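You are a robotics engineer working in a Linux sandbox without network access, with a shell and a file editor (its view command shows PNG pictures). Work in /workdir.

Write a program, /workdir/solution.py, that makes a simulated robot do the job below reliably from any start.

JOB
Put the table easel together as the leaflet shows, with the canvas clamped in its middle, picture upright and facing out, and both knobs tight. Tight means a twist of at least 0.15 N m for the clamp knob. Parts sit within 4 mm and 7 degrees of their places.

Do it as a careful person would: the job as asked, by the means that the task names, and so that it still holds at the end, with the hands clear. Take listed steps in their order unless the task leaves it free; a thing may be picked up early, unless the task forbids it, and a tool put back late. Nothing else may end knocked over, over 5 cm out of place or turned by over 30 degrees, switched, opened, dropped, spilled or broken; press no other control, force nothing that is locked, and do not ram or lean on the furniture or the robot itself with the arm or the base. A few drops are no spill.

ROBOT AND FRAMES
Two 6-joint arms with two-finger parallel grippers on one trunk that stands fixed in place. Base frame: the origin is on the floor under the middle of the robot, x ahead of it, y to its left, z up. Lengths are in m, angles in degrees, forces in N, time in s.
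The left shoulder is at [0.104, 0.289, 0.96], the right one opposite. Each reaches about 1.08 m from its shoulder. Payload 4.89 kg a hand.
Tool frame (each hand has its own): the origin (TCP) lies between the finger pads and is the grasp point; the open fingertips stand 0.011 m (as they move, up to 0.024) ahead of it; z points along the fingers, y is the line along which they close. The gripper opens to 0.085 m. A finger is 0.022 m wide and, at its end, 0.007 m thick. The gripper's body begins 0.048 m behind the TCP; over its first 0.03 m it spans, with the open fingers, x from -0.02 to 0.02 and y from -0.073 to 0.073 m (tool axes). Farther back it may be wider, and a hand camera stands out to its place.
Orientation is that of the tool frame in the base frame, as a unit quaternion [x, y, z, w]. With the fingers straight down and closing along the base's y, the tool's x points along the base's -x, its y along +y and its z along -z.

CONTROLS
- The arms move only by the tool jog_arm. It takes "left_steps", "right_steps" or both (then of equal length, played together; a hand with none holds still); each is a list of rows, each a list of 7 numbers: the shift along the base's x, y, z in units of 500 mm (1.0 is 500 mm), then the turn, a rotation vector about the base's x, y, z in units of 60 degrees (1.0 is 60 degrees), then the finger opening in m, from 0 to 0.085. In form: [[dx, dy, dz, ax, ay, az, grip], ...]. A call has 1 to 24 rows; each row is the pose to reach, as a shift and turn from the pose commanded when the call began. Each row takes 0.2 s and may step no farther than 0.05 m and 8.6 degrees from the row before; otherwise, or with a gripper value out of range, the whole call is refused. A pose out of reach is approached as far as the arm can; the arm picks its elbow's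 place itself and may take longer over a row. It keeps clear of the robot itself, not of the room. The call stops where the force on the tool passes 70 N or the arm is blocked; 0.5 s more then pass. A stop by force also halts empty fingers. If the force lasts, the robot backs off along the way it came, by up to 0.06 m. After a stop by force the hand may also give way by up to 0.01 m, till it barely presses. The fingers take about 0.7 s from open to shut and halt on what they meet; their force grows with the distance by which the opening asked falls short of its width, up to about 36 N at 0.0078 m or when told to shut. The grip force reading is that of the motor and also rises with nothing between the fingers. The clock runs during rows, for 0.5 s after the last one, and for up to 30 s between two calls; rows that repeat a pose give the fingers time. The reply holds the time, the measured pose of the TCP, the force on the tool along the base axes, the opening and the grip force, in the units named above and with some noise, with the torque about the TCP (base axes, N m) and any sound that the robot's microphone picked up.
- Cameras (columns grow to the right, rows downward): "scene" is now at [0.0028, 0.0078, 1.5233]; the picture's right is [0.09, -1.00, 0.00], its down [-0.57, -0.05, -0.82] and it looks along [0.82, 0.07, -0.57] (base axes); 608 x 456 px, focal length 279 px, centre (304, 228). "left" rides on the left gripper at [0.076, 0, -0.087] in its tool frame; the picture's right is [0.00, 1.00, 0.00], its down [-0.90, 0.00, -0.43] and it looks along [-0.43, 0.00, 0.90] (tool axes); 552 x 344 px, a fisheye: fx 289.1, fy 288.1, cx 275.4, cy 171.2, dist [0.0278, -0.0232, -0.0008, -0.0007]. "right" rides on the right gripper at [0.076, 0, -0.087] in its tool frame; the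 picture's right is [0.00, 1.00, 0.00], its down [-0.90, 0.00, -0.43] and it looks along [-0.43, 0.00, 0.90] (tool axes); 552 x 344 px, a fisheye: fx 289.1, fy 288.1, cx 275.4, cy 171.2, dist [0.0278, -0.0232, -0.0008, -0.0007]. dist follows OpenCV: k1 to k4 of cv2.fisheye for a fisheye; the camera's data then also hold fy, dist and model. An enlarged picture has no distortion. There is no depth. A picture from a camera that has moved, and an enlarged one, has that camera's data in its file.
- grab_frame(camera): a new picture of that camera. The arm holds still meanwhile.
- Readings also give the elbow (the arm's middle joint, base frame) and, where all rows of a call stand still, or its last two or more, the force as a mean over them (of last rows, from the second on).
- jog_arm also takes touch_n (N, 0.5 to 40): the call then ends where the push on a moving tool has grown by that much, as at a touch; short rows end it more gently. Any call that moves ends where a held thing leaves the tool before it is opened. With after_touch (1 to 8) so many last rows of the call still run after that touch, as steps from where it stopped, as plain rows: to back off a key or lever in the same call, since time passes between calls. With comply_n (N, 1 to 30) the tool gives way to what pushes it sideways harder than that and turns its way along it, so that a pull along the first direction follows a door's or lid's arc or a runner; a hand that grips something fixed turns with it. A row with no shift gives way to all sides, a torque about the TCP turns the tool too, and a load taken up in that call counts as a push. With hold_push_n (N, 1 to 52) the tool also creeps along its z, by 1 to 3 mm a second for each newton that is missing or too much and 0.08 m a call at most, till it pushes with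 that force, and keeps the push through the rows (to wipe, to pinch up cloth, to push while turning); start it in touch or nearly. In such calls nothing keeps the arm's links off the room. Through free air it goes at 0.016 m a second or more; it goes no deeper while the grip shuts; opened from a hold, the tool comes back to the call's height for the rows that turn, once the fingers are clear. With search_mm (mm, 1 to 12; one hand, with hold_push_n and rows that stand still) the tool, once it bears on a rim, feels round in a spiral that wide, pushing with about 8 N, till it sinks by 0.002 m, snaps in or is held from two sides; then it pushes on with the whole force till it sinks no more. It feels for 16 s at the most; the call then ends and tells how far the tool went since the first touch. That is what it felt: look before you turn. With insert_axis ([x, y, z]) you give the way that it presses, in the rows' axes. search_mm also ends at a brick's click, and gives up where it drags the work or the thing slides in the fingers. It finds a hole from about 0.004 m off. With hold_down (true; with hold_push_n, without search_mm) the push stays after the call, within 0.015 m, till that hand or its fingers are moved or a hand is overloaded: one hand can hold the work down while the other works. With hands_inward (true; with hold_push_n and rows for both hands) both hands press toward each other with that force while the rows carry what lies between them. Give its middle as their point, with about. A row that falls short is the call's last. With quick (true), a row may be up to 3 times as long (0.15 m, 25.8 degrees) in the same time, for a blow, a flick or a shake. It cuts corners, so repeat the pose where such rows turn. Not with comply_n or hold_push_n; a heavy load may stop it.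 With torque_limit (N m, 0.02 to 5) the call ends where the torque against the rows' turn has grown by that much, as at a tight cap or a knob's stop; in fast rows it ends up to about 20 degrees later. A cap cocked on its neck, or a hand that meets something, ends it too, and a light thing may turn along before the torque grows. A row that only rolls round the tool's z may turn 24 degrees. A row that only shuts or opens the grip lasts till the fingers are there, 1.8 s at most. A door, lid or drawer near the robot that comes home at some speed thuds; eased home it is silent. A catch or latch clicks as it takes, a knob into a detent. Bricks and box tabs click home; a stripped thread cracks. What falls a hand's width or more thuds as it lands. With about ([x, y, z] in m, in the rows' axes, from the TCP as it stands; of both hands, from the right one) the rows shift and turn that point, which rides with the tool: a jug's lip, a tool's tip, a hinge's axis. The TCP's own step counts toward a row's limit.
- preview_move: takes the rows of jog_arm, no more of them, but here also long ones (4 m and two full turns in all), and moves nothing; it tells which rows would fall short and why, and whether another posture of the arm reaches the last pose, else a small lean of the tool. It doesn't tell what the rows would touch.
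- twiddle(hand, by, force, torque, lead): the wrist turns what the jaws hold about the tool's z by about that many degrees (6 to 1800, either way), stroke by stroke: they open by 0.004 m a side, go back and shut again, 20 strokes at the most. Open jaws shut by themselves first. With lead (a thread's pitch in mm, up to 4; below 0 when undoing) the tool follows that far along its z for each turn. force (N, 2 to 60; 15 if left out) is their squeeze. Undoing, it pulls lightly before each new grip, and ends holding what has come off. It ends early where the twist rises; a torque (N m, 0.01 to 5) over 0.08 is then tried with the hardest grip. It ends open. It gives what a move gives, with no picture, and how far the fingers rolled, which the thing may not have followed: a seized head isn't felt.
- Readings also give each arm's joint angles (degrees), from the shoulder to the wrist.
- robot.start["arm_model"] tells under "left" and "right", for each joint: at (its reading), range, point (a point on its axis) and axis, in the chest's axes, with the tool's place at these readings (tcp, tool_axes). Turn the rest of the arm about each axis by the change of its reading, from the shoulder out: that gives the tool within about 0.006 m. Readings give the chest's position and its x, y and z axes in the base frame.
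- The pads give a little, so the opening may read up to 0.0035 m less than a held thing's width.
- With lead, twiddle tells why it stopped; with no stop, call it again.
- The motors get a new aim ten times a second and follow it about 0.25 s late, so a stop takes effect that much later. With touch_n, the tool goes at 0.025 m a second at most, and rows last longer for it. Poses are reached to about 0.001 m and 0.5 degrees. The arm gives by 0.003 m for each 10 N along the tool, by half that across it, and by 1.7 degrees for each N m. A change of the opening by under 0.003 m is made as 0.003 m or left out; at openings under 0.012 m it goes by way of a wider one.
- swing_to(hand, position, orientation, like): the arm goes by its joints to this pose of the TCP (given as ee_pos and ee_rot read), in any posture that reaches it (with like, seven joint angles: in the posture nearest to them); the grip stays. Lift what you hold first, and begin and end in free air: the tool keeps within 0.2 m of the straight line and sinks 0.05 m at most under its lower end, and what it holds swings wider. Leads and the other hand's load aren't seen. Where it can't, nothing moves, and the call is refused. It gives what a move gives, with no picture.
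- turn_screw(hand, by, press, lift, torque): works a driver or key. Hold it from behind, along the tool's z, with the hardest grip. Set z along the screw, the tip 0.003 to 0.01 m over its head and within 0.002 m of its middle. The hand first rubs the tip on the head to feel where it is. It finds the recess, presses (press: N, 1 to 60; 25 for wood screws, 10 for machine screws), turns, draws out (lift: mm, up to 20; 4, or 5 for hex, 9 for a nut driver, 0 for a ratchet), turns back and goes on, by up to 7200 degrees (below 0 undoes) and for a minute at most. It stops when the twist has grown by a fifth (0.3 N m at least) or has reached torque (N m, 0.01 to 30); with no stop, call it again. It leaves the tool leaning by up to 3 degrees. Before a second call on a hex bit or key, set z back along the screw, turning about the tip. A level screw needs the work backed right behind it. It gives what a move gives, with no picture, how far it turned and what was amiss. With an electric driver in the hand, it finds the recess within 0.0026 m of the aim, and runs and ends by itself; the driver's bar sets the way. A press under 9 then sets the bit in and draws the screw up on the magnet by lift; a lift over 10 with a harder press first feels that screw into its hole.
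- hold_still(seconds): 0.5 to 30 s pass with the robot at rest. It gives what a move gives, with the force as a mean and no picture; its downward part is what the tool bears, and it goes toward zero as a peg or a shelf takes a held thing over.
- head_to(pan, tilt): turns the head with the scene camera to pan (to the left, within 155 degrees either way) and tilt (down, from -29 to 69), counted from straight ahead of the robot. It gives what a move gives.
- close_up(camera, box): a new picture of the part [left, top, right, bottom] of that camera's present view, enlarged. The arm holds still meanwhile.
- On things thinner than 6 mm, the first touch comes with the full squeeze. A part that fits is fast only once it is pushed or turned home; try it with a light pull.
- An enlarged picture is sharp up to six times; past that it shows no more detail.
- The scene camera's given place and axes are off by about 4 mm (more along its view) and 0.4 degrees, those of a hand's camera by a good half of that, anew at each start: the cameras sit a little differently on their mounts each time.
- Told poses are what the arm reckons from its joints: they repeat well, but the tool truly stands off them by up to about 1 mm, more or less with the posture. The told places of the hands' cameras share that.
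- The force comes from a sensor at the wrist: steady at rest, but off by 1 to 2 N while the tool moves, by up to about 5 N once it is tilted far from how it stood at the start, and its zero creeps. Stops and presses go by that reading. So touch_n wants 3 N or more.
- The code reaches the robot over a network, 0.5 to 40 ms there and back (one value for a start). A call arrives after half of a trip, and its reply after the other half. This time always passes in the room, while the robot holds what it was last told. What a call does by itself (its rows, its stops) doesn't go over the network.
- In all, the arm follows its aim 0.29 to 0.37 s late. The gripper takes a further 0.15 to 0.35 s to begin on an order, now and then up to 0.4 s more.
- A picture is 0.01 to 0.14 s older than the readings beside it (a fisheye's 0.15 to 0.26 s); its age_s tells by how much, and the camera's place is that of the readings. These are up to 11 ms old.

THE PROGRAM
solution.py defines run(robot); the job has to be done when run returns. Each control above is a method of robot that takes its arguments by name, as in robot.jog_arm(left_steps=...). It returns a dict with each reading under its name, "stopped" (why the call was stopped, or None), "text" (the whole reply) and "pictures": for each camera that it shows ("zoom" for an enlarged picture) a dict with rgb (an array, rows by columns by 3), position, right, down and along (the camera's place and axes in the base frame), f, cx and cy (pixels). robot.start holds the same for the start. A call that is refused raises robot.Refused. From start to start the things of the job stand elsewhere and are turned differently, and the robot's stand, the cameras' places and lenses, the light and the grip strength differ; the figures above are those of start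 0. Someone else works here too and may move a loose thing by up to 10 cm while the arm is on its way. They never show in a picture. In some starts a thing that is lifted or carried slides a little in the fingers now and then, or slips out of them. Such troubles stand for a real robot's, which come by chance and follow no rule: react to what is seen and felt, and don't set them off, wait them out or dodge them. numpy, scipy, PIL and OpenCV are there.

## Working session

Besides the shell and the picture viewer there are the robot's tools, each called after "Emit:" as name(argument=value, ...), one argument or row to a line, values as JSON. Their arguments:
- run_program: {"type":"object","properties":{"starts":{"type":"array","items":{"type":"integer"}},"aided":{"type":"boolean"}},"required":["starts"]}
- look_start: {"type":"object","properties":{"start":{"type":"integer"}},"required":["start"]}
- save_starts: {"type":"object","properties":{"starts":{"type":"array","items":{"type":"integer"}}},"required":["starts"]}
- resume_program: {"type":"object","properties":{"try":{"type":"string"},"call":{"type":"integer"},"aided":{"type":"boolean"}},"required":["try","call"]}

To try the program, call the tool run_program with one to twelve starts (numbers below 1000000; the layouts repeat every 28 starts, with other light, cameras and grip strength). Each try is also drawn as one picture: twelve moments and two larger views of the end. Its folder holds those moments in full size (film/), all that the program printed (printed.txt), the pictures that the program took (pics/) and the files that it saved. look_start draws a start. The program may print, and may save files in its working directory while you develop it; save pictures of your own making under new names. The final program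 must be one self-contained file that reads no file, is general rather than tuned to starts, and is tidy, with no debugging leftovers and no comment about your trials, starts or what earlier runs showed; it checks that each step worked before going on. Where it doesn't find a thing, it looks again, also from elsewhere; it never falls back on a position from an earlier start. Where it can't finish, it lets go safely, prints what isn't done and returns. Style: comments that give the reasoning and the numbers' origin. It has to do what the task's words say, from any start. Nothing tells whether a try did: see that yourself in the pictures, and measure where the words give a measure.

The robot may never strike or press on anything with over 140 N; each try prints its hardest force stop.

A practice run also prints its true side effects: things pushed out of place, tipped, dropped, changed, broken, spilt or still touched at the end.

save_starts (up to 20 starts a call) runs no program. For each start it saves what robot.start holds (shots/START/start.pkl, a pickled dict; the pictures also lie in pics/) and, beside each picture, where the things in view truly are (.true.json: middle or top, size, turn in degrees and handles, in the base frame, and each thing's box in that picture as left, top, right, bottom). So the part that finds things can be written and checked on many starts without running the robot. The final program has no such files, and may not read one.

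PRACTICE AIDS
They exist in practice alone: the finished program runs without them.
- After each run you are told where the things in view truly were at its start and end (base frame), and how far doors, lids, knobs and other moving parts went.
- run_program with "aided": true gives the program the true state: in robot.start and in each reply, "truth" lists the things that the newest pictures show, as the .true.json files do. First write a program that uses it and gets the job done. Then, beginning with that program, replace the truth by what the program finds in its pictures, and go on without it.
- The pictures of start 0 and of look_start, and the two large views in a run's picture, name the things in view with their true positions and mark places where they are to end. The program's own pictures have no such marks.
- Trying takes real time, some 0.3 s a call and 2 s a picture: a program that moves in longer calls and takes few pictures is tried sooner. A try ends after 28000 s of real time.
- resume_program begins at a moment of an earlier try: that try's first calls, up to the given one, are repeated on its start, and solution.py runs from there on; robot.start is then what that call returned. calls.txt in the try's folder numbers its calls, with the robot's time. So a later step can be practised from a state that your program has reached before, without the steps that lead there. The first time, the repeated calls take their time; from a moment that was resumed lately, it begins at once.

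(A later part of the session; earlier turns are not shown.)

```bash
cd /workdir/dev; cat s7_handle.py
```

```text
# ---------------------------------------------------------------------------
# Taking parts up and passing them from hand to hand
#
# The easel is too far away for a hand to come at it from above, so the flat
# parts must be held from the front, by faces on which they lie. The hands pass
# each part on until one has it in a grasp that suits its place.
# ---------------------------------------------------------------------------

PLAY = 14 * MM          # how much wider than a part the fingers open round it
LET_GO = 8 * MM         # ... and to leave it
STANDOFFS = (0, 0.012, 0.025, 0.04, 0.06)      # places on a hand's straight way in, m from the grasp
LIFT = 0.035            # frees any part from its holder
# Where a part is out of reach square on: degrees by which the hand may be turned and tipped.
# A standing canvas can tip by 9 degrees in its rack; a lying part can turn on the table.
SKEWS = {True: ([(0, 0)], [(0, -4), (0, 4)], [(0, -7), (0, 7)]),
         False: ([(0, 0)], [(-10, 0), (10, 0)], [(-20, 0), (20, 0)])}


class Grasp:
    """A pinch, and the tool's pose in the part's frame.

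    With askew, the hand is put at that pose instead, wider open, and the closing
    fingers turn the part into the grasp.
    """

    def __init__(self, pinch, tool, cost=0.0, askew=None, play=PLAY, twin=np.eye(4)):
        self.pinch, self.tool, self.cost, self.twin = pinch, tool, cost, twin
        self.entry = tool if askew is None else askew
        self.opening = round(min(WIDE_OPEN, pinch.width + play), 3)

    def balls(self, standoffs=(0,), opening=None):
        """The open hand, in the part's frame."""
        return np.vstack([placed_balls(self.entry @ pose(-standoff * Z),
                                       hand_balls(opening or self.opening))
                          for standoff in standoffs])

    def jam(self):
        """How much wider the part is between the pads' edges as long as it hasn't turned."""
        skew = np.radians(angle(self.tool[:3, 1], self.entry[:3, 1]))
        return self.pinch.width * (1 / np.cos(skew) - 1) + 22 * MM * np.tan(skew)

    def turned(self, twin):
        """The same grasp on a part that is turned into itself."""
        return Grasp(self.pinch, twin @ self.tool, self.cost, twin=twin)


def grasp_at(pinch, spot, approach, closing, bite, cost=0.0):
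    """The grasp whose fingertips reach bite mm past spot (mm), coming along approach."""
    tool = frame(np.array(spot) * MM, approach, closing)
    return Grasp(pinch, tool @ pose((bite * MM - fingertip(pinch.width)) * Z), cost)


def pad_margin(points, tip):
    """How far points (in the tool's frame) lie within the outline of the pads, 22 by 36 mm."""
    depth = tip - points[:, 2]
    return np.min([11 * MM - np.abs(points[:, 0]), depth, 36 * MM - depth], axis=0)


@functools.lru_cache(maxsize=None)
def all_grasps(kind):
    """Grasps all over a kind of part, the surest first."""
    grasps, reach = [], np.linalg.norm(kind.corners - kind.middle, axis=1).max()
    for pinch in kind.pinches:
        tip, half = fingertip(pinch.width), pinch.size / 2
        inset = np.maximum(half - 7 * MM, 0)
        spots = [np.linspace(-h, h, 1 + 2 * round(h / (15 * MM))) if h > 7.5 * MM else (0,)
                 for h in inset]
        centre = apply(inv(pinch.at), kind.middle)
        for x, z, lean, bite in itertools.product(*spots, range(0, 360, 15), (2, 4, 8, 13)):
            tool = pose((x, 0, z)) @ turn(Y, lean) @ pose((bite * MM - tip) * Z)
            touched = pinch.face[pad_margin(apply(inv(tool), pinch.face), tip) > 0]
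            # A wide patch of contact near the part's middle holds it best against turning.
            patch = np.linalg.norm(touched - touched.mean(0), axis=1).mean()
            lever = np.hypot(*(touched.mean(0) - centre)[::2])
            depth = tip - apply(inv(tool), touched.mean(0))[2]
            cost = (0.2 * reach + 0.5 * lever) / (4 * patch) + 4 * MM / depth
            for roll in (0, 180):
                grasp = Grasp(pinch, pinch.at @ tool @ turn(Z, roll), cost)
                shut = grasp.balls(opening=round(pinch.width, 4) + 4 * MM)
                if kind.solids.clearance(shut) > 1.5 * MM:
                    grasps.append(grasp)
    return sorted(grasps, key=lambda grasp: grasp.cost)


def side_by_side(one, other, room):
    """Whether two hands can hold a part at once, and each come from free air and go there."""
    if angle(one.tool[:3, 2], other.tool[:3, 2]) < 55:
        return False
    return all(ball_clearance(staying.balls(), going.balls([standoff])) > room + 4 * standoff ** 2
               for standoff in STANDOFFS for staying, going in ((one, other), (other, one)))


def meeting(rig, part, grasps, count=6000):
    """Where to hold a part for both hands to have it by these grasps, or None.

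    That is low over the front of the board, so that a part that slips stays on the table.
    """
    places = np.tile(np.eye(4), (count, 1, 1))
    places[:, :3, :3] = Rotation.random(count, random_state=RANDOM).as_matrix()
    spots = RANDOM.uniform((-0.11, -0.3, 0.09), (-0.02, 0.05, 0.22), (count, 3))
    places[:, :3, 3] = apply(rig.board.place, spots) - places[:, :3, :3] @ part.kind.middle
    joints = {hand: solve_arm(hand, places @ grasp.tool) for hand, grasp in grasps.items()}
    costs = 10 * spots[:, 2] + (1 - places[:, 2, 2])
    for hand, grasp in grasps.items():
        costs += strain(joints[hand]) + strain(solve_arm(hand, places @ grasp.tool @ shift(z=-70)))
    solids = rig.solids(but=[part])
    for i in in_order(costs, 150):
        links = [arm_at(hand, joints[hand][i])[1] for hand in grasps]
        hands = [placed_balls(places[i], grasp.balls(STANDOFFS[::4])) for grasp in grasps.values()]
        if (solids.clearance(np.vstack([*links, *hands, placed_balls(places[i], part.kind.balls)]))
                > 25 * MM and ball_clearance(links[0], np.vstack([links[1], hands[1]])) > 25 * MM
                and ball_clearance(links[1], hands[0]) > 25 * MM):
            return places[i]
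    return None


def relay(rig, part, hand, grasp, wanted, count):
    """So many passes, each a (grasp, place), that bring a held part into a wanted grasp; or None."""
    taker, tries = OTHER[hand], 0
    if not wanted[taker if count % 2 else hand]:
        return None
    room = min(6 * MM, 0.1 * part.kind.size.max())
    for option in wanted[taker] if count == 1 else all_grasps(part.kind)[:2500]:
        if not side_by_side(grasp, option, room):
            continue
        later = [] if count == 1 else relay(rig, part, taker, option, wanted, count - 1)
        if later is not None:
            place = meeting(rig, part, {hand: grasp, taker: option})
            if place is not None:
                return [(option, place), *later]
        tries += 1
        if tries > (10 if count == 1 else 150):
            break
    return None


def way_in(part, hand, grasp, solids):
    """Room that the hand has at a grasp on a lying part, and the direction to come in from."""
    tool = part.place @ grasp.entry
    for way in (unit(Z - share * tool[:3, 2]) for share in (0, 1, 100)):
        tools = [moved(tool, way * standoff) for standoff in STANDOFFS]
        joints = solve_arm(hand, np.array([*tools, moved(tool, LIFT * Z)]))
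        if np.isnan(joints).any():
            continue
        coming = np.vstack([placed_balls(T, hand_balls(grasp.opening)) for T in tools])
        room = solids.clearance(np.vstack([coming, placed_balls(tool, hand_balls(grasp.pinch.width))]))
        if (room > 1.5 * MM and solids.clearance(arm_at(hand, joints[0])[1]) > 3 * MM
                and part.kind.solids.clearance(placed_balls(inv(part.place), coming)) > 1.5 * MM):
            return room, way
    return None


def pick_options(rig, part, hand, grasps, skew, most):
    """The best of these grasps that the hand can take where the part lies: (cost, grasp, way).

    skew: by how many degrees the hand is turned about the vertical and tipped toward a pad,
    round the spot under the fingertips.
    """
    if not grasps:
        return []
    tools = part.place @ np.array([grasp.tool for grasp in grasps])
    pivots = tools[:, :3, 3] + 0.015 * tools[:, :3, 2]
    pivots[:, 2] = part.corners()[:, 2].min()
    spins = Rotation.from_rotvec(skew[0] * Z + skew[1] * np.cross(Z, tools[:, :3, 1]), degrees=True)
    tools[:, :3, :3] = spins.as_matrix() @ tools[:, :3, :3]
    tools[:, :3, 3] = pivots + spins.apply(tools[:, :3, 3] - pivots)
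    costs = strain(solve_arm(hand, tools)) + [grasp.cost for grasp in grasps] + 0.5 * tools[:, 2, 2]
    costs += rig.whim * RANDOM.random(len(costs))
    # No finger can get under a part, and no hand can come up from below.
    costs[(np.abs(tools[:, 2, 1]) > 0.6) | (tools[:, 2, 2] > 0.05)] = np.inf
    solids, options = rig.solids(but=[part]), []
    for i in in_order(costs, 2500):
        grasp = Grasp(grasps[i].pinch, grasps[i].tool, 0, inv(part.place) @ tools[i],
                      3 * PLAY if any(skew) else PLAY)
        if solids.clearance(placed_balls(part.place, grasp.balls())) > 1.5 * MM:
            found = way_in(part, hand, grasp, solids)
            if found:
                options.append((costs[i] + max(0, 1 - found[0] / (4 * MM)), grasp, found[1]))
                if len(options) == most:
                    break
    return sorted(options, key=lambda option: option[0])


def choose_pick(rig, part, wanted, most_passes):
    """Grasp, way in and hand for taking the part up, and the fewest passes to follow; or None."""
    standing = np.ptp(part.corners()[:, 2]) > 0.1
    for skews in SKEWS[standing]:
        direct = [(*option, hand) for hand in SIDE for skew in skews
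                  for option in pick_options(rig, part, hand, wanted[hand], skew, 5)]
        if direct:
            return *min(direct, key=lambda option: option[0])[1:], []
        if not most_passes:
            break
        options = {hand: sorted((option for skew in skews for option in
                                 pick_options(rig, part, hand, all_grasps(part.kind), skew, 40)),
                                key=lambda option: option[0]) for hand in SIDE}
        for count, hand in itertools.product(range(1, most_passes + 1), SIDE):
            for _, grasp, way in options[hand][:40 if count == 1 else 4]:
                passes = relay(rig, part, hand, Grasp(grasp.pinch, grasp.tool), wanted, count)
                if passes:
                    return grasp, way, hand, passes
    return None


def judge_hold(part, solids, hand, pinch, roll, numbers):
    """The cost of a hold and its grasp. What isn't feasible costs the more the farther it is from it.

    numbers: where on the pinch the fingertips are (mm, twice); by how many degrees the hand is
    turned about the vertical, leant over, and tipped toward a pad.
    """
    at, tip, back = part.place @ pinch.at, fingertip(pinch.width), inv(part.place)
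    spot, normal = apply(at, np.array([numbers[0], 0, numbers[1]]) * MM), roll * at[:3, 1]
    spin = Rotation.from_euler("ZYX", numbers[2:], degrees=True).as_matrix()
    tool = frame(spot, -Z, normal) @ pose(axes=spin) @ pose(-tip * Z)
    q = solve_arm(hand, tool)
    if np.isnan(q).any():
        return np.inf, None
    faces = [apply(inv(tool) @ at, pinch.face + side * pinch.width / 2 * Y) for side in (-1, 1)]
    bite = min(pad_margin(face, tip).max() for face in faces)
    if bite <= 0:
        return np.inf, None
    square = frame(spot, tool[:3, 2] - normal * (tool[:3, 2] @ normal), normal) @ pose(-tip * Z)
    spanned = 2 * max(np.abs(face[pad_margin(face, tip) > 0, 1]).max() for face in faces)
    grasp = Grasp(pinch, back @ square, 0, back @ tool, spanned - pinch.width + PLAY)
    shut = placed_balls(tool, hand_balls(pinch.width))
    room = min(solids.clearance(np.vstack([placed_balls(part.place, grasp.balls()), shut])),
               part.kind.solids.clearance(grasp.balls()),
               solids.clearance(arm_at(hand, q)[1]) / 2)
    skew, lever = angle(tool[:3, 1], normal), np.linalg.norm(spot - part.middle())
    return (strain(q) + (skew / 25) ** 2 + 10 * lever + 2 * np.exp(-(bite - 3 * MM) / (2.5 * MM))
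            + 2 * np.exp(min(10, -(room - 2 * MM) / (1.5 * MM)))), grasp


def any_hold(rig, part):
    """Grasp, way in and hand for a part that lies so awkwardly that it is first to be moved.

    Holds are drawn at random, and the best ones are varied by less and less.
    """
    pinches = [pinch for pinch in part.kind.pinches if abs((part.place @ pinch.at)[2, 1]) < 0.7]
    solids, judged, drawn = rig.solids(but=[part]), [], []
    for k in range(6000):
        pinch = pinches[k % len(pinches)]
        numbers = RANDOM.uniform(-1, 1, 5) * (*(pinch.size / 2 / MM + 10), 45, 70, 15)
        drawn.append((RANDOM.choice(list(SIDE)), pinch, RANDOM.choice((-1, 1)), numbers))
    for spread in np.geomspace(4, 0.5, 8):
        judged += [(*judge_hold(part, solids, *hold), hold) for hold in drawn]
        judged = sorted(judged, key=lambda entry: entry[0])[:20]
        drawn = [(*hold[:3], hold[3] + spread * RANDOM.normal(size=5) * (1, 1, 2, 2, 2))
                 for _, _, hold in judged for _ in range(15)]
    for cost, grasp, (hand, *_) in judged:
        found = cost < 12 and way_in(part, hand, grasp, solids)
        if found:
            return grasp, found[1], hand
    raise Setback(f"no grasp for the {part.kind.name}")


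def take(rig, hand, part, grasp):
    """Shuts the fingers on the part and checks by their opening that they have it."""
    rig.set_fingers(hand, 0)
    if not -4.5 * MM < rig.width(hand) - grasp.pinch.width < 6 * MM + grasp.jam():
        rig.set_fingers(hand, grasp.opening)
        return False
    # The pads square the part up and centre it; only its place along them is as it was seen.
    error = inv(grasp.entry) @ inv(part.place) @ rig.tool(hand)
    slide = pose(error[:3, 3] * (1, 0, 1)) @ turn(Y, rotation_between(np.eye(4), error)[1])
    part.hand, part.grasp = hand, Grasp(grasp.pinch, grasp.tool @ slide)
    return True


def see_lying(rig, hand, part, near, mm):
    """Fits a part that lies on the table to a picture from the hand. False if it isn't there."""
    corners = part.corners()
    view = rig.snap(hand, np.clip(np.vstack([corners + 0.012, corners - 0.012]),
                                  near - 0.11, near + 0.11))
    before = part.place
    reach = np.linalg.norm(part.kind.corners - part.kind.middle, axis=1).max()
    fit([view], [part], rig.seen(), [Doubt([part], (mm, mm, 0.7), (0.5, 0.5, mm * MM / reach * 40))])
    share, count = support([view], [part], rig.seen())
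    if share < 0.45 or count < 20:
        part.place = before
        return False
    return True


def pick_up(rig, part, wanted, most_passes):
    """Takes the part up. Returns the passes that are planned for it, or None if there is no plan."""
    grasp, way, hand, passes = (choose_pick(rig, part, wanted, most_passes)
                                or (*any_hold(rig, part), None))
    above = moved(part.place @ grasp.entry, way * STANDOFFS[-1])
    make_way(rig, hand, above)
    rig.ready_fingers(hand, grasp.opening)
    rig.travel(hand, above)
    if not see_lying(rig, hand, part, (part.place @ grasp.entry)[:3, 3], 3):
        raise Setback(f"the {part.kind.name} isn't where it was")
    part.rested = part.place
    rig.glide(hand, moved(part.place @ grasp.entry, way * STANDOFFS[2]))
    if rig.glide(hand, part.place @ grasp.entry, 3, touch_n=5) or not take(rig, hand, part, grasp):
        rig.glide(hand, moved(rig.tool(hand), way * STANDOFFS[-1]))
        raise Setback(f"the {hand} hand didn't get the {part.kind.name}")
    if rig.glide(hand, moved(rig.tool(hand), LIFT * Z), 5):
        raise Setback(f"the lift of the {part.kind.name} was stopped")
    excess = rig.width(hand) - grasp.pinch.width
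    if min(excess, grasp.jam()) > 1.5 * MM and part.kind is not CANVAS:
        # Friction keeps a broad part askew. That hold only serves to move it to a better place.
        askew = between(grasp.tool, grasp.entry, min(1, excess / grasp.jam()))
        part.grasp = part.grasp.turned(askew @ inv(grasp.tool))
        return None
    return passes


def make_way(rig, hand, tool):
    """Parks the other arm if it stands near where this one is or is to go."""
    both = np.vstack([rig.body(hand), rig.body(hand, solve_arm(hand, tool))])
    if ball_clearance(both, rig.body(OTHER[hand])) < 0.06:
        rig.park(OTHER[hand])


def held_doubt(rig, part, mm, degrees):
    """A held part can slide along the pads and turn between them, and hardly otherwise."""
    pads = rig.tool(part.hand) @ pose((fingertip(part.grasp.pinch.width) - 10 * MM) * Z)
    return Doubt([part], (mm, 0.7, mm), (0.7, degrees, 0.7), pads)


def see_held(rig, part, views, mates=(), doubts=()):
    """Fits a held part, and the things that it is to meet, to the views."""
    things, world = [part, *mates], rig.seen()
    start = [(member, member.place) for member in world + views]
    results = []
    for mm, degrees in ((2, 2), (7, 9)):
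        for member, place in start:
            member.place = place
        for doubt in doubts:
            doubt.step = np.zeros(6)
        fit(views, things, world, [held_doubt(rig, part, mm, degrees), *doubts])
        results.append((support(views, [part], world)[0], [member.place for member, _ in start]))
        if results[-1][0] > 0.7:
            break
    share, places = max(results, key=lambda result: result[0])
    for (member, _), place in zip(start, places):
        member.place = place
    part.grasp = Grasp(part.grasp.pinch, inv(part.place) @ rig.tool(part.hand))
    return share


def hand_over(rig, part, grasp, place):
    """Passes the part to the other hand, unless it has slid so that the hands would meet."""
    giver, taker = part.hand, OTHER[part.hand]
    make_way(rig, giver, place @ part.grasp.tool)
    rig.travel(giver, place @ part.grasp.tool)
    rig.ready_fingers(taker, grasp.opening)
    rig.travel(taker, part.place @ grasp.tool @ pose(-STANDOFFS[-1] * Z))
    views = [rig.snap(hand, np.vstack([part.corners(), cube(part.middle(), 25)]))
             for hand in (taker, giver)]
    if see_held(rig, part, views, doubts=[camera_doubt(views[1])]) < 0.5:
        raise Setback(f"the {part.kind.name} isn't seen in the fingers")
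    if not side_by_side(part.grasp, grasp, 0):
        return
    rig.glide(taker, part.place @ grasp.tool @ pose(-STANDOFFS[-1] * Z), rest=0)
    given = part.grasp
    if rig.glide(taker, part.place @ grasp.tool, 3, touch_n=5) or not take(rig, taker, part, grasp):
        rig.glide(taker, rig.tool(taker) @ pose(-STANDOFFS[-1] * Z))
        raise Setback(f"the {taker} hand didn't get the {part.kind.name}")
    rig.set_fingers(giver, given.opening)
    rig.glide(giver, rig.aim[giver] @ pose(-STANDOFFS[-1] * Z), 10)


def resting_places(rig, part, most):
    """Free patches of the board on which a held part can be laid, as flat as the grasp allows."""
    hand, kind, count = part.hand, part.kind, 12000
    ground = Ground(rig.board.place, [thing for thing in rig.seen() if thing is not part])
    spots = RANDOM.uniform((-0.13, -0.36), (0.05, 0.3), (count, 2))
    places = ground.lay(kind, spots, lying_spins(kind, count))
    joints = solve_arm(hand, places @ part.grasp.tool)
    heights = (places[:, :3, :3] @ kind.middle + places[:, :3, 3])[:, 2]
    costs = strain(joints) + strain(solve_arm(hand, shift(z=40) @ places @ part.grasp.tool))
    solids, others = rig.solids(), rig.solids(but=[rig.board, rig.room])
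    opening = part.grasp.pinch.width + LET_GO
    free = (places[i] for i in in_order(costs + 200 * heights, count)
            if others.clearance(placed_balls(places[i], kind.balls)) > 30 * MM
            and solids.clearance(rig.body(hand, joints[i], opening, load=False)) > MM)
    return list(itertools.islice(free, most))


def set_down(rig, part, wanted=None):
    """Lays a held part down, if it can be done so that a wanted grasp is within easy reach."""
    hand, places = part.hand, resting_places(rig, part, 15)
    if not places:
        raise Setback(f"no room to lay the {part.kind.name} down")
    handy = (place for passes in (0, 1) for place in places
             if wanted and choose_pick(rig, Thing(part.kind, place), wanted, passes))
    tool = next(handy, places[0]) @ part.grasp.tool
    make_way(rig, hand, shift(z=40) @ tool)
    rig.travel(hand, shift(z=40) @ tool)
    rig.glide(hand, shift(z=12) @ tool, 3, touch_n=6)
    rig.glide(hand, shift(z=-10) @ tool, 1, touch_n=4)
    let_go(rig, part)


def let_go(rig, part):
    hand, part.hand, part.rested = part.hand, None, part.place
    open_and_leave(rig, hand)


def open_and_leave(rig, hand):
    rig.set_fingers(hand, rig.width(hand) + LET_GO)
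    rig.glide(hand, rig.aim[hand] @ shift(z=-40), 8)


def suits(grasp, wanted):
    """Whether a grasp is near enough to one of those wanted."""
    gaps = (gap(grasp.tool, other.tool) for other in wanted)
    return any(distance < 6 * MM and degrees < 9 for distance, degrees in gaps)


def fetch(rig, part, wanted):
    """Brings the part into one of the grasps that are wanted for either hand.

    A part that lies awkwardly is first laid down in a better place. For a small round part
    that is also surer than a second pass.
    """
    most, passes = 1 if part.kind.round else 3, []
    for _ in range(9):
        if not part.hand:
            passes = pick_up(rig, part, wanted, most)
        giver = part.hand
        if passes is not None:
            if suits(part.grasp, wanted[giver]):
                return
            if not (passes and side_by_side(part.grasp, passes[0][0], MM)):
                plans = (relay(rig, part, giver, part.grasp, wanted, 1 + more) for more in range(most))
                passes = next(filter(None, plans), None)
        if passes:
            hand_over(rig, part, *passes[0])
            passes = passes[1:] if part.hand != giver else []
        elif part.kind is CANVAS:           # laid flat, it couldn't be taken again
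            break
        else:
            set_down(rig, part, wanted)
            locate(rig, part, part.place)
            most = 3
    raise Setback(f"the {part.kind.name} can't be brought into a useful grasp")
```

```bash
cd /workdir/dev; cat s5_rig.py; cat ed.py; cat t3.py t5.py dbg.py; cat pr.sh
```

```text
# ---------------------------------------------------------------------------
# The robot: moving clear of everything, and taking pictures
# ---------------------------------------------------------------------------

class Setback(Exception):
    """A step went wrong; it can be tried afresh."""


class Short(Setback):
    """An arm didn't get where it was to go, and has met nothing."""


def in_order(costs, most):
    """Indices of the lowest finite costs."""
    return [i for i in np.argsort(costs)[:most] if np.isfinite(costs[i])]


class Rig:
    """The robot and what it knows of the things around it."""

    def __init__(self, robot):
        self.robot, self.reading = robot, robot.start
        self.lenses = robot.start["pictures"]
        self.aim = {hand: self.tool(hand) for hand in SIDE}
        self.opening = {hand: WIDE_OPEN for hand in SIDE}
        self.mount = {hand: inv(self.tool(hand)) @ camera_pose(self.lenses[hand]) for hand in SIDE}
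        self.head = camera_pose(self.lenses["scene"])
        self.correction = {camera: np.eye(4) for camera in self.lenses}
        self.board, self.room, self.things = Thing(BOARD), Thing(ROOM), []
        self.easel = []                     # the base and what has been fitted to it
        self.whim = 0                       # grows with each setback, so that other grasps get a turn
        self.searching = True               # while so, a part may lie anywhere on the table

    # -- readings --

    def tool(self, hand):
        axes = Rotation.from_quat(self.reading[hand + "_ee_rot"]).as_matrix()
        return pose(self.reading[hand + "_ee_pos"], axes)

    def joints(self, hand):
        return np.delete(self.reading[hand + "_joint angles"], 2)   # the third doesn't move

    def width(self, hand):
        return min(WIDE_OPEN, max(0, round(self.reading[hand + "_grip_width"], 3)))

    def force(self, hand):
        return np.array(self.reading[hand + "_force"])

    def held(self, hand):
        return next((thing for thing in self.things if thing.hand == hand), None)

    def seen(self):
        """All things whose place is known."""
        self.room.place = self.board.place
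        return [thing for thing in [self.board, self.room, *self.things] if thing.place is not None]

    # -- what is in the way --

    def solids(self, but=()):
        return Solids([(UNKNOWN, self.board.place)] * self.searching
                      + [(thing.kind.shape, thing.place) for thing in self.seen()
                         if not thing.hand and thing not in but])

    def body(self, hand, q=None, opening=None, load=True):
        """Balls round an arm with its hand and load, as it stands or at the joint angles q."""
        tool, links = arm_at(hand, self.joints(hand) if q is None else q)
        tool = self.tool(hand) if q is None else tool
        balls = [links, placed_balls(tool, hand_balls(opening or self.width(hand)))]
        thing = self.held(hand)
        if thing and load:
            balls.append(placed_balls(tool @ inv(thing.grasp.tool), thing.kind.balls))
        return np.vstack(balls)

    def room_for(self, hand):
        """A function that tells how much room the arm has at given joint angles."""
        solids, other = self.solids(), self.body(OTHER[hand])

        def room(q):
            balls = self.body(hand, q)
            return min(solids.clearance(balls), ball_clearance(balls, other))
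        return room

    # -- moving --

    def play(self, hand, poses, **options):
        """Sends tool poses as rows. Returns why the robot stopped, if it did."""
        for first in range(0, len(poses), 24):
            start, rows = self.aim[hand], poses[first:first + 24]
            steps = [[*((T - start)[:3, 3] / 0.5).tolist(), *(rotation_between(start, T) / 60).tolist(),
                      float(self.opening[hand])] for T in rows]
            self.aim[hand] = rows[-1]
            self.note(hand, self.robot.jog_arm(**{hand + "_steps": steps}, **options))
            if self.reading["stopped"]:
                break
        return self.reading["stopped"]

    def note(self, hand, reading):
        self.reading = reading
        if hand and reading["stopped"]:
            self.aim[hand] = self.tool(hand)
        for thing in self.things:
            if thing.hand:
                thing.place = self.tool(thing.hand) @ inv(thing.grasp.tool)
                # The pads give by up to 3.5 mm; fingers that close farther are empty.
                if self.width(thing.hand) < max(2 * MM, thing.grasp.pinch.width - 9 * MM):
                    thing.hand = None
                    raise Setback(f"the {thing.kind.name} slipped out of the fingers")

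    def line(self, hand, goal, pace=20, rest=2, **options):
        """Moves straight from the last aim, by so many mm a row, then rests for some rows."""
        distance, degrees = gap(self.aim[hand], goal)
        count = max(1, int(np.ceil(max(distance / (pace * MM), degrees / min(7, max(1, pace / 2))))))
        poses = [between(self.aim[hand], goal, (k + 1) / count) for k in range(count)]
        return self.play(hand, poses + [goal] * rest, **options)

    def glide(self, hand, goal, pace=20, **options):
        """A straight move that ends in free air, where the reading is the best aim to go on from."""
        stopped = self.line(hand, goal, pace, **options)
        self.aim[hand] = self.tool(hand)
        return stopped

    def rest(self, seconds):
        self.note(None, self.robot.hold_still(seconds=seconds))

    def set_fingers(self, hand, opening):
        self.opening[hand] = min(opening, WIDE_OPEN)
        self.play(hand, [self.aim[hand]])

    def ready_fingers(self, hand, opening):
        """Sets empty fingers for their next task, away from whatever stands between or beside them."""
        swept = [hand_balls(round(width, 3)) for width in np.linspace(self.width(hand), opening, 5)]
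        if self.solids().clearance(placed_balls(self.tool(hand), np.vstack(swept))) < 4 * MM:
            self.park(hand)
        self.set_fingers(hand, opening)

    def travel(self, hand, goal):
        """Goes to a pose along a way on which arm and load keep clear of everything."""
        start, end = self.joints(hand), solve_arm(hand, goal)
        if np.isnan(end).any():
            raise Short(f"the {hand} arm can't reach a pose")
        way = self.plan(hand, start, end)
        pace = 30 if self.held(hand) else 42
        for a, b in zip(way, way[1:]):
            fine = [arm_at(hand, q)[0] for q in np.linspace(a, b, 9)]
            distance, degrees = np.max([gap(A, B) for A, B in zip(fine, fine[1:])], axis=0) * 8
            count = int(max(distance / (pace * MM), degrees / 7, np.abs(b - a).max() / 8)) + 1
            poses = [arm_at(hand, q)[0] for q in np.linspace(a, b, count + 1)[1:]]
            if b is end:
                poses[-1:] = [goal] * 3
            if self.play(hand, poses):
                raise Setback(f"the {hand} arm was stopped on its way")
        self.aim[hand] = self.tool(hand)
        if gap(self.tool(hand), goal)[0] > 5 * MM:
            raise Short(f"the {hand} arm fell short")

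    def plan(self, hand, start, end):
        """Joint angles to pass through: straight if that is free, else by random stations."""
        room = self.room_for(hand)
        sweep = np.array([1, 1, 0.65, 0.35, 0.3, 0.2]) * np.radians(1)  # m a degree, at the most
        tight = [(q, min(room(q), 20 * MM) - 2 * MM) for q in (start, end)]

        def free(a, b):
            # 20 mm of room is wanted, since the arm cuts corners; near an end, what that end has.
            length, gone = np.abs(b - a) @ sweep + 1e-9, 0
            while gone < length:
                q = a + (b - a) * gone / length
                wanted = min(20 * MM, *(has + 0.08 * np.abs(q - at) @ sweep for at, has in tight))
                spare = room(q) - wanted
                if spare < 0:
                    return False
                gone += spare + 8 * MM
            return True

        def tightened(way):
            """Draws each station toward the line between its neighbours, as far as is free."""
            for k, share in itertools.product(range(1, len(way) - 1), (0.9, 0.6, 0.4, 0.3, 0.2)):
                before, station, after = way[k - 1:k + 2]
                line = np.linspace(before, after, 11)
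                nearest = line[(np.abs(line - station) @ sweep).argmin()]
                station = station + share * (nearest - station)
                if free(before, station) and free(station, after):
                    way[k] = station
            return way

        def stations():
            """First those that lead straight out of either end, then more and more remote ones."""
            for far, q in itertools.product((0.04, 0.08, 0.14), (start, end)):
                tool = arm_at(hand, q)[0]
                for way in (-tool[:3, 2], Z, -X, unit(Z - tool[:3, 2] - X)):
                    yield solve_arm(hand, moved(tool, way * far))
            for spread in np.linspace(5, 80, 700):
                off = RANDOM.normal(size=6) * spread * (0.6, 0.7, 1, 1.3, 1, 1.3)
                share = np.clip(RANDOM.uniform(-0.3, 1.3), 0, 1)
                yield np.clip(start + (end - start) * share + off, JOINT_LOW, JOINT_HIGH)

        if free(start, end):
            return [start, end]
        trees = [[start]], [[end]]
        for station in stations():
            if np.isnan(station).any() or room(station) < 21 * MM:
                continue
            joined = []
            for tree in trees:
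                near = sorted(tree, key=lambda way: np.abs(way[-1] - station) @ sweep + 0.1 * len(way))
                joined.append(next((way for way in near[:3] if free(way[-1], station)), None))
                if joined[-1]:
                    tree.append(joined[-1] + [station])
            if all(joined):
                return tightened(joined[0] + [station] + joined[1][::-1])
        raise Short(f"no free way for the {hand} arm")

    def park(self, hand):
        """Fingers down, beside the robot and out of the head camera's view of the board."""
        goal = frame((0.47, SIDE[hand] * 0.5, 1.08), -Z, Y)
        if gap(self.tool(hand), goal)[0] > 5 * MM:
            self.travel(hand, goal)

    # -- looking --

    def camera_place(self, camera):
        return self.head if camera == "scene" else self.tool(camera) @ self.mount[camera]

    def snap(self, camera, points):
        """An enlarged picture of the part of the camera's view that holds these points."""
        lens = self.lenses[camera]
        local = apply(inv(self.camera_place(camera)), points)
        aside = np.hypot(local[:, 0], local[:, 1]) + 1e-9
        off_axis = np.minimum(np.arctan2(aside, local[:, 2]), 1.0)
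        radius = off_axis if lens.get("model") == "fisheye" else np.tan(off_axis)
        pixels = local[:, :2] * (lens["f"] * radius / aside)[:, None] + (lens["cx"], lens["cy"])
        size = np.array(lens["rgb"].shape[1::-1])
        half = np.maximum(np.ptp(pixels, axis=0) / 2 + 4, size / 12)    # six times at the most
        middle = np.clip((pixels.min(0) + pixels.max(0)) / 2, size / 12, size - size / 12)
        box = np.r_[np.maximum(middle - half, 0), np.minimum(middle + half, size)]
        reply = self.robot.close_up(camera=camera, box=[int(edge) for edge in box])
        balls = np.vstack([self.body(hand, load=False) for hand in SIDE])
        balls[:, 3] += 2 * MM
        return View(camera, reply["pictures"]["zoom"], self.correction[camera], balls)

    def watch(self, hand, points, direction, distances=(0.18, 0.22, 0.27, 0.33), roll=None, avoid=None):
        """Puts a hand's camera where it sees the points, looking about along direction."""
        count, middle = 4000, np.mean(points, axis=0)
        along = unit(unit(direction) + RANDOM.normal(size=(count, 3))
                     * RANDOM.uniform(0, 0.6, (count, 1)))
        right = unit(np.cross(along, RANDOM.normal(size=(count, 3))))
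        distance = RANDOM.choice(distances, count)
        cameras = np.tile(np.eye(4), (count, 1, 1))
        cameras[:, :3] = np.stack([right, np.cross(along, right), along,
                                   middle - along * distance[:, None]], -1)
        # The points are to show 8 degrees over the picture's middle, clear of the fingers.
        tools = cameras @ turn(X, -8) @ inv(self.mount[hand])
        q = solve_arm(hand, tools)
        costs = (strain(q) + 12 * (1 - along @ unit(direction)) + 3 * distance
                 + np.abs(np.nan_to_num(q) - self.joints(hand)).sum(1) / 600)
        if roll is not None:
            costs += 2 * (1 - right @ unit(roll))
        room, other = self.room_for(hand), self.body(OTHER[hand], load=False)
        choices = []
        for i in in_order(costs, count):
            if room(q[i]) > 20 * MM and (avoid is None
                                         or ball_clearance(self.body(hand, q[i]), avoid) > 20 * MM):
                shown = in_sight(cameras[i, :3, 3], points, self.seen(), other).mean()
                choices.append((costs[i] - 6 * shown, i))
                if len(choices) == 25:
                    break
        for _, i in sorted(choices)[:3]:
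            with contextlib.suppress(Short):
                return self.travel(hand, tools[i])
        raise Short(f"no place for the {hand} camera")

    def look_over(self, hand, spot, reach, direction, roll=None):
        """A hand's picture of what lies within so many mm of a spot on the table."""
        self.watch(hand, cube(spot + 0.01 * Z, 5), direction, np.array((0.18, 0.21)) + reach * MM, roll)
        return self.snap(hand, cube(spot, (reach, reach, 25)))


def cube(middle, mm):
    """The corners of a box that reaches so far each way from middle."""
    return middle + np.array(list(itertools.product((-1, 1), repeat=3))) * mm * MM


def sub(f,a,b,n=1):
    s=open(f).read(); assert a in s,(f,a); open(f,'w').write(s.replace(a,b,n))
def cut(f,a,b,new):
    s=open(f).read(); i=s.index(a); j=s.index(b,i) if b else len(s); open(f,'w').write(s[:i]+new+s[j:])
def loose_from_truth(rig, truth):
    out={}
    for t in truth:
        k={'canvas clamp':CLAMP,'clamp knob':KNOB,'rinsing cup':CUP}.get(t['name'])
        if k: out.setdefault(k,[]).append(t)
    return out
def wrap(name,after):
    f=globals()[name]
    def g(*a,**k):
        t=_time.process_time(); r=f(*a,**k); after(r,_time.process_time()-t,*a); return r
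    globals()[name]=g
_cur=[None]
def where(seat):
    p=seat.part; h=p.hand; rig=_rig[0]
    return f"{rel(p.place,seat.place())} F{rig.force(h)@seat.place()[:3,:3] if h else ''} T{np.array(rig.reading[h+'_ft_torque'])@seat.place()[:3,:3] if h else ''}"
wrap('usable',lambda r,t,rig,seat:(_cur.__setitem__(0,seat),log('== usable',seat.part.kind.name,{h:[float(round(g.cost,2)) for g in r[h][::len(seat.part.kind.twins)]][:8] for h in r},f'{t:.1f}s')))
wrap('any_hold',lambda r,t,rig,part:log('any_hold',r[2],round(r[0].pinch.width,3),r[0].opening,rel(part.place@r[0].entry),r[1],'skew',round(gap(r[0].tool,r[0].entry)[1]),f'{t:.1f}s'))
wrap('choose_pick',lambda r,t,rig,part,w,n:(r or part in rig.things) and log('pick',r and (r[2],round(r[0].pinch.width,3),rel(r[0].tool,np.eye(4)),r[1],'skew',round(gap(r[0].tool,r[0].entry)[1]),'passes',len(r[3])),f'{t:.1f}s'))
wrap('take',lambda r,t,rig,hand,part,g:log('take',r,hand,rig.reading[hand+'_grip_width'],rig.reading[hand+'_grasp_force'],rel(part.grasp.tool,g.tool) if r else ''))
wrap('see_held',lambda r,t,rig,part,views,*a:log('see_held',round(r,2),[tuple(np.round(support([v],[part],rig.seen()),2).tolist()) for v in views],'grasp',rel(part.grasp.tool,np.eye(4))))
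wrap('see_lying',lambda r,t,rig,hand,part,*a:log('see_lying',r,rel(part.place)))
wrap('look_at_joint',lambda r,t,rig,seat:log('  joint',where(seat),[rel(m.place,rig.things[0].place@BLOCK) for m in seat.mates if m.kind is UPRIGHT]))
wrap('carry',lambda r,t,*a:log('  carry',where(_cur[0])))
wrap('slide',lambda r,t,*a:log('  slide',where(_cur[0])))
wrap('feel_in',lambda r,t,*a:log('  feel',where(_cur[0]),[l for l in _rig[0].reading['text'].split('\n') if not l.startswith(('left_','right_','chest','head','time'))]))
wrap('grope',lambda r,t,*a:log('  groped'))
wrap('hand_over',lambda r,t,rig,part,g,place:log('handed to',part.hand,rel(place)))
_play=Rig.play
def play(self,hand,poses,**o):
    r=_play(self,hand,poses,**o)
    for l in self.reading['text'].split('\n'):
        if any(w in l for w in('leant','sound','heard','click','thud','crack','touch')) and 'first touch' not in l: log('NOTE',l)
    return r
Rig.play=play
def from_truth(name,centre,yaw,tilt):
    k={'canvas clamp':CLAMP,'clamp knob':KNOB,'rinsing cup':CUP}[name]
    return Thing(k,pose(centre)@turn(Z,yaw+90)@turn(Y,tilt)@pose(-k.middle))
wrap('spot_in',lambda r,t,rig,kind,views:log('spot_in',kind.name,len(views),None if r is None else rel(r),f'{t:.0f}s'))
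wrap('best_fit',lambda r,t,views,part,w,places,mm:log('   best_fit',part.kind.name,len(views),len(places),mm,round(r,2),rel(part.place)))
wrap('confirm',lambda r,t,rig,part,*a:log('confirm',part.kind.name,r))
wrap('look_at_seat',lambda r,t,rig,seat,h:log('seat',rel(seat.part.place,seat.place()),seat.is_home()))
_print=print
def print(*a,**k):
    if TOFILE: log(*a)
    _print(*a,**k)
wrap('sweep',lambda r,t,*a:log('  sweep',r))
wrap('height_on_stud',lambda r,t,rig,seat,h:log('  on stud',round(r,2)))
_tw=[0]
def _sw(r,t,rig,hand,axis,deg,mm):
    if deg<0: _tw[0]=(round(deg),np.dot(rig.reading[hand+'_ft_torque'],axis[:3,2]),axis,rig.force(hand))
wrap('swing',_sw)
_sf=Rig.set_fingers
def set_fingers(self,hand,o):
    _sf(self,hand,o)
    if _tw[0] and o>0:
        d,t,axis,F=_tw[0]; log('  stroke',d,round(t-np.dot(self.reading[hand+'_ft_torque'],axis[:3,2]),2),((F-self.force(hand))@axis[:3,:3]).round(1)); _tw[0]=0
Rig.set_fingers=set_fingers
_k=[0]
def _pi(r,t,rig,seat):
    log('DONE',seat.part.kind.name,f'cpu {t:.0f}')
    if SAVE: save_state(rig,f'state{_k[0]}.pkl')
    _k[0]+=1
wrap('put_in',_pi)
wrap('survey',lambda r,t,rig:save_state(rig))
wrap('set_down',lambda r,t,rig,p,*a:log('set_down',rel(p.place)))
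wrap('press_pegs',lambda r,t,*a:log('pressed pegs'))
wrap('pegs_are_home',lambda r,t,rig:log('pegs home',r,[rel(p.place,p.seat.place()) for p in rig.easel if p.kind is PEG],'base',rel(rig.easel[0].place)))
# ---- development only ----
import time as _time, pickle as _pickle
from PIL import Image as _Image
np.set_printoptions(suppress=True, precision=2, linewidth=200)
_n=[0]; _rig=[None]; SAVE=True; TOFILE=__name__!='solution'
def log(*a):
    r=_rig[0]
    line=f"[{r.reading['time'] if r else 0:.0f}s c{getattr(r,'calls',0)}] "+' '.join(map(str,a))
    if TOFILE: open('log.txt','a').write(line+'\n')
    else: print(line,flush=True)
def rel(T,B=None):
    B=_rig[0].board.place if B is None else B
    D=inv(B)@T; return f"{(D[:3,3]*1000).round(2)} r{Rotation.from_matrix(D[:3,:3]).as_rotvec(degrees=True).round(2)}"
def overlay(view,things,world):
    im=np.ascontiguousarray((255*(view.rgb/255)**0.8).astype(np.uint8))
    for t in things:
        p,_=t.kind.shape.edges(apply(inv(t.place),view.place[:3,3])); p=apply(t.place,p)[::2]
        for u in view.project(p[view.shows(p,world)])[0]: im[int(round(u[1])),int(round(u[0]))]=(0,255,0) if not t.hand else (0,255,255)
    return im
_fit=fit
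def fit(views,things,world,doubts):
    _fit(views,things,world,doubts)
    if SAVE:
        for v in views:
            if not hasattr(v,'tag'): v.tag='x'
            _Image.fromarray(overlay(v,things,world)).save(f'v{v.tag}.jpg',quality=92)
_snap=Rig.snap
def snap(self,camera,points):
    v=_snap(self,camera,points); _n[0]+=1; v.tag=f'{_n[0]:03d}_{camera}_c{self.calls}'; return v
Rig.snap=snap
class _Robot:
    def __init__(s,robot,rig): s._r=robot; s._rig=rig; s.start=robot.start; s.Refused=robot.Refused
    def __getattr__(s,name):
        f=getattr(s._r,name)
        def g(**kw):
            t=_time.time(); r=f(**kw); s._rig.calls+=1; s._rig.spent[name]=s._rig.spent.get(name,0)+_time.time()-t
            if 'truth' in r:
                s._rig.truth=r['truth']; s._rig.truths.append(r['truth'])
            if r.get('stopped'): log('STOP',name,r['stopped'][:160])
            for k in r:
                if 'sound' in k or 'hear' in k: log('SOUND',k,r[k])
            return r
        return g
_init=Rig.__init__
def init(self,robot):
    self.calls=0; self.spent={}; self.truths=[]; self.truth=robot.start.get('truth',[]); _rig[0]=self; _init(self,_Robot(robot,self))
Rig.__init__=init
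def save_state(rig,name='state.pkl'):
    st=dict(board=rig.board.place,correction=rig.correction,mount=rig.mount,head=rig.head,opening=rig.opening,aim=rig.aim,calls=rig.calls,
        lenses={c:{k:(v if k!='rgb' else np.zeros(v.shape,np.uint8)) for k,v in l.items()} for c,l in rig.lenses.items()},
        things=[(t.kind.name,t.place,t.hand,None if not t.hand else (t.grasp.tool,t.kind.pinches.index(t.grasp.pinch)),0) for t in rig.things])
    _pickle.dump(st,open(name,'wb')); log('saved',name)
def load_state(robot,path):
    st=_pickle.load(open(path,'rb')); robot.start['pictures']=st['lenses']; rig=Rig(robot); rig.searching=False
    for k in('correction','mount','head','opening','aim','calls'): setattr(rig,k,st[k])
    rig.board.place=st['board']; K={k.name:k for k in(BASE,UPRIGHT,PEG,LEDGE,CANVAS,CLAMP,RAIL,KNOB,CUP)}
    for n,p,h,g,f in st['things']:
        t=Thing(K[n],p); t.hand=h; pass
        if h: t.grasp=Grasp(t.kind.pinches[g[1]],g[0])
        rig.things.append(t)
    rig.easel=rig.things[:1]
    return rig
def mark_seated(rig,kinds):
    rig.easel=rig.things[:1]; out=[]; u=globals()['usable']; globals()['usable']=lambda *a:{'left':[Grasp(CANVAS.pinches[0],np.eye(4))]}
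    for seat in seats(rig):
        out.append(seat)
        if seat.part.kind in kinds: seat.part.seat=seat; rig.easel.append(seat.part)
    globals()['usable']=u
    return out
def record(rig,name,views,extra=None):
    if not SAVE: return
    st=dict(reading={k:v for k,v in rig.reading.items() if k not in('pictures','truth')},board=rig.board.place,extra=extra,
        things=[(t.kind.name,t.place,t.hand,None if not t.hand else (t.grasp.tool,t.kind.pinches.index(t.grasp.pinch)),0) for t in rig.things],
        views=[dict({k:v for k,v in vars(w).items() if k not in('rgb','tones')},png=cv2.imencode('.png',w.rgb.astype(np.uint8))[1]) for w in views])
    _pickle.dump(st,open(f'r{views[0].tag[:3]}_{name}.pkl','wb'))
def replay(path):
    import glob,os
    st=_pickle.load(open(path,'rb')); pics=sorted(glob.glob(os.path.dirname(path)+'/pics/*_zoom.png'))
    rig=Rig.__new__(Rig); _rig[0]=rig; rig.reading=st['reading']; rig.board=Thing(BOARD,st['board']); rig.room=Thing(ROOM); rig.things=[]
    K={k.name:k for k in(BASE,UPRIGHT,PEG,LEDGE,CANVAS,CLAMP,RAIL,KNOB,CUP)}
    for n,p,h,g,f in st['things']:
        t=Thing(K[n],p); t.hand=h; pass
        if h: t.grasp=Grasp(t.kind.pinches[g[1]],g[0])
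        rig.things.append(t)
    views=[]
    for d in st['views']:
        P=d['place']; v=View(d['camera'],dict(rgb=cv2.imdecode(d['png'],1),position=P[:3,3],right=P[:3,0],down=P[:3,1],along=P[:3,2],f=d['focal'],cx=d['centre'][0]+.5,cy=d['centre'][1]+.5),np.eye(4),d['robot_balls']); v.tag=d['tag']; views.append(v)
    return rig,views,st['extra']
_fit2=fit
def fit(views,things,world,doubts):
    if SAVE and hasattr(views[0],'tag') and not hasattr(views[0],'recorded'):
        views[0].recorded=True; record(_rig[0],things[0].kind.name.replace(' ','_'),views,[_rig[0].things.index(t) for t in things if t in _rig[0].things])
    _fit2(views,things,world,doubts)
#!/bin/bash
# print a run's log: pr.sh RUNPREFIX [width]
for d in /workdir/runs/$1*; do echo $d
sed 's/np.float64//g; s/  */ /g; s/\[ /[/g; s/stopped in row/row/; s/: the force on the tool changed by as much as was asked.*/ touch/' $d/log.txt | cut -c1-${2:-200}; done
```

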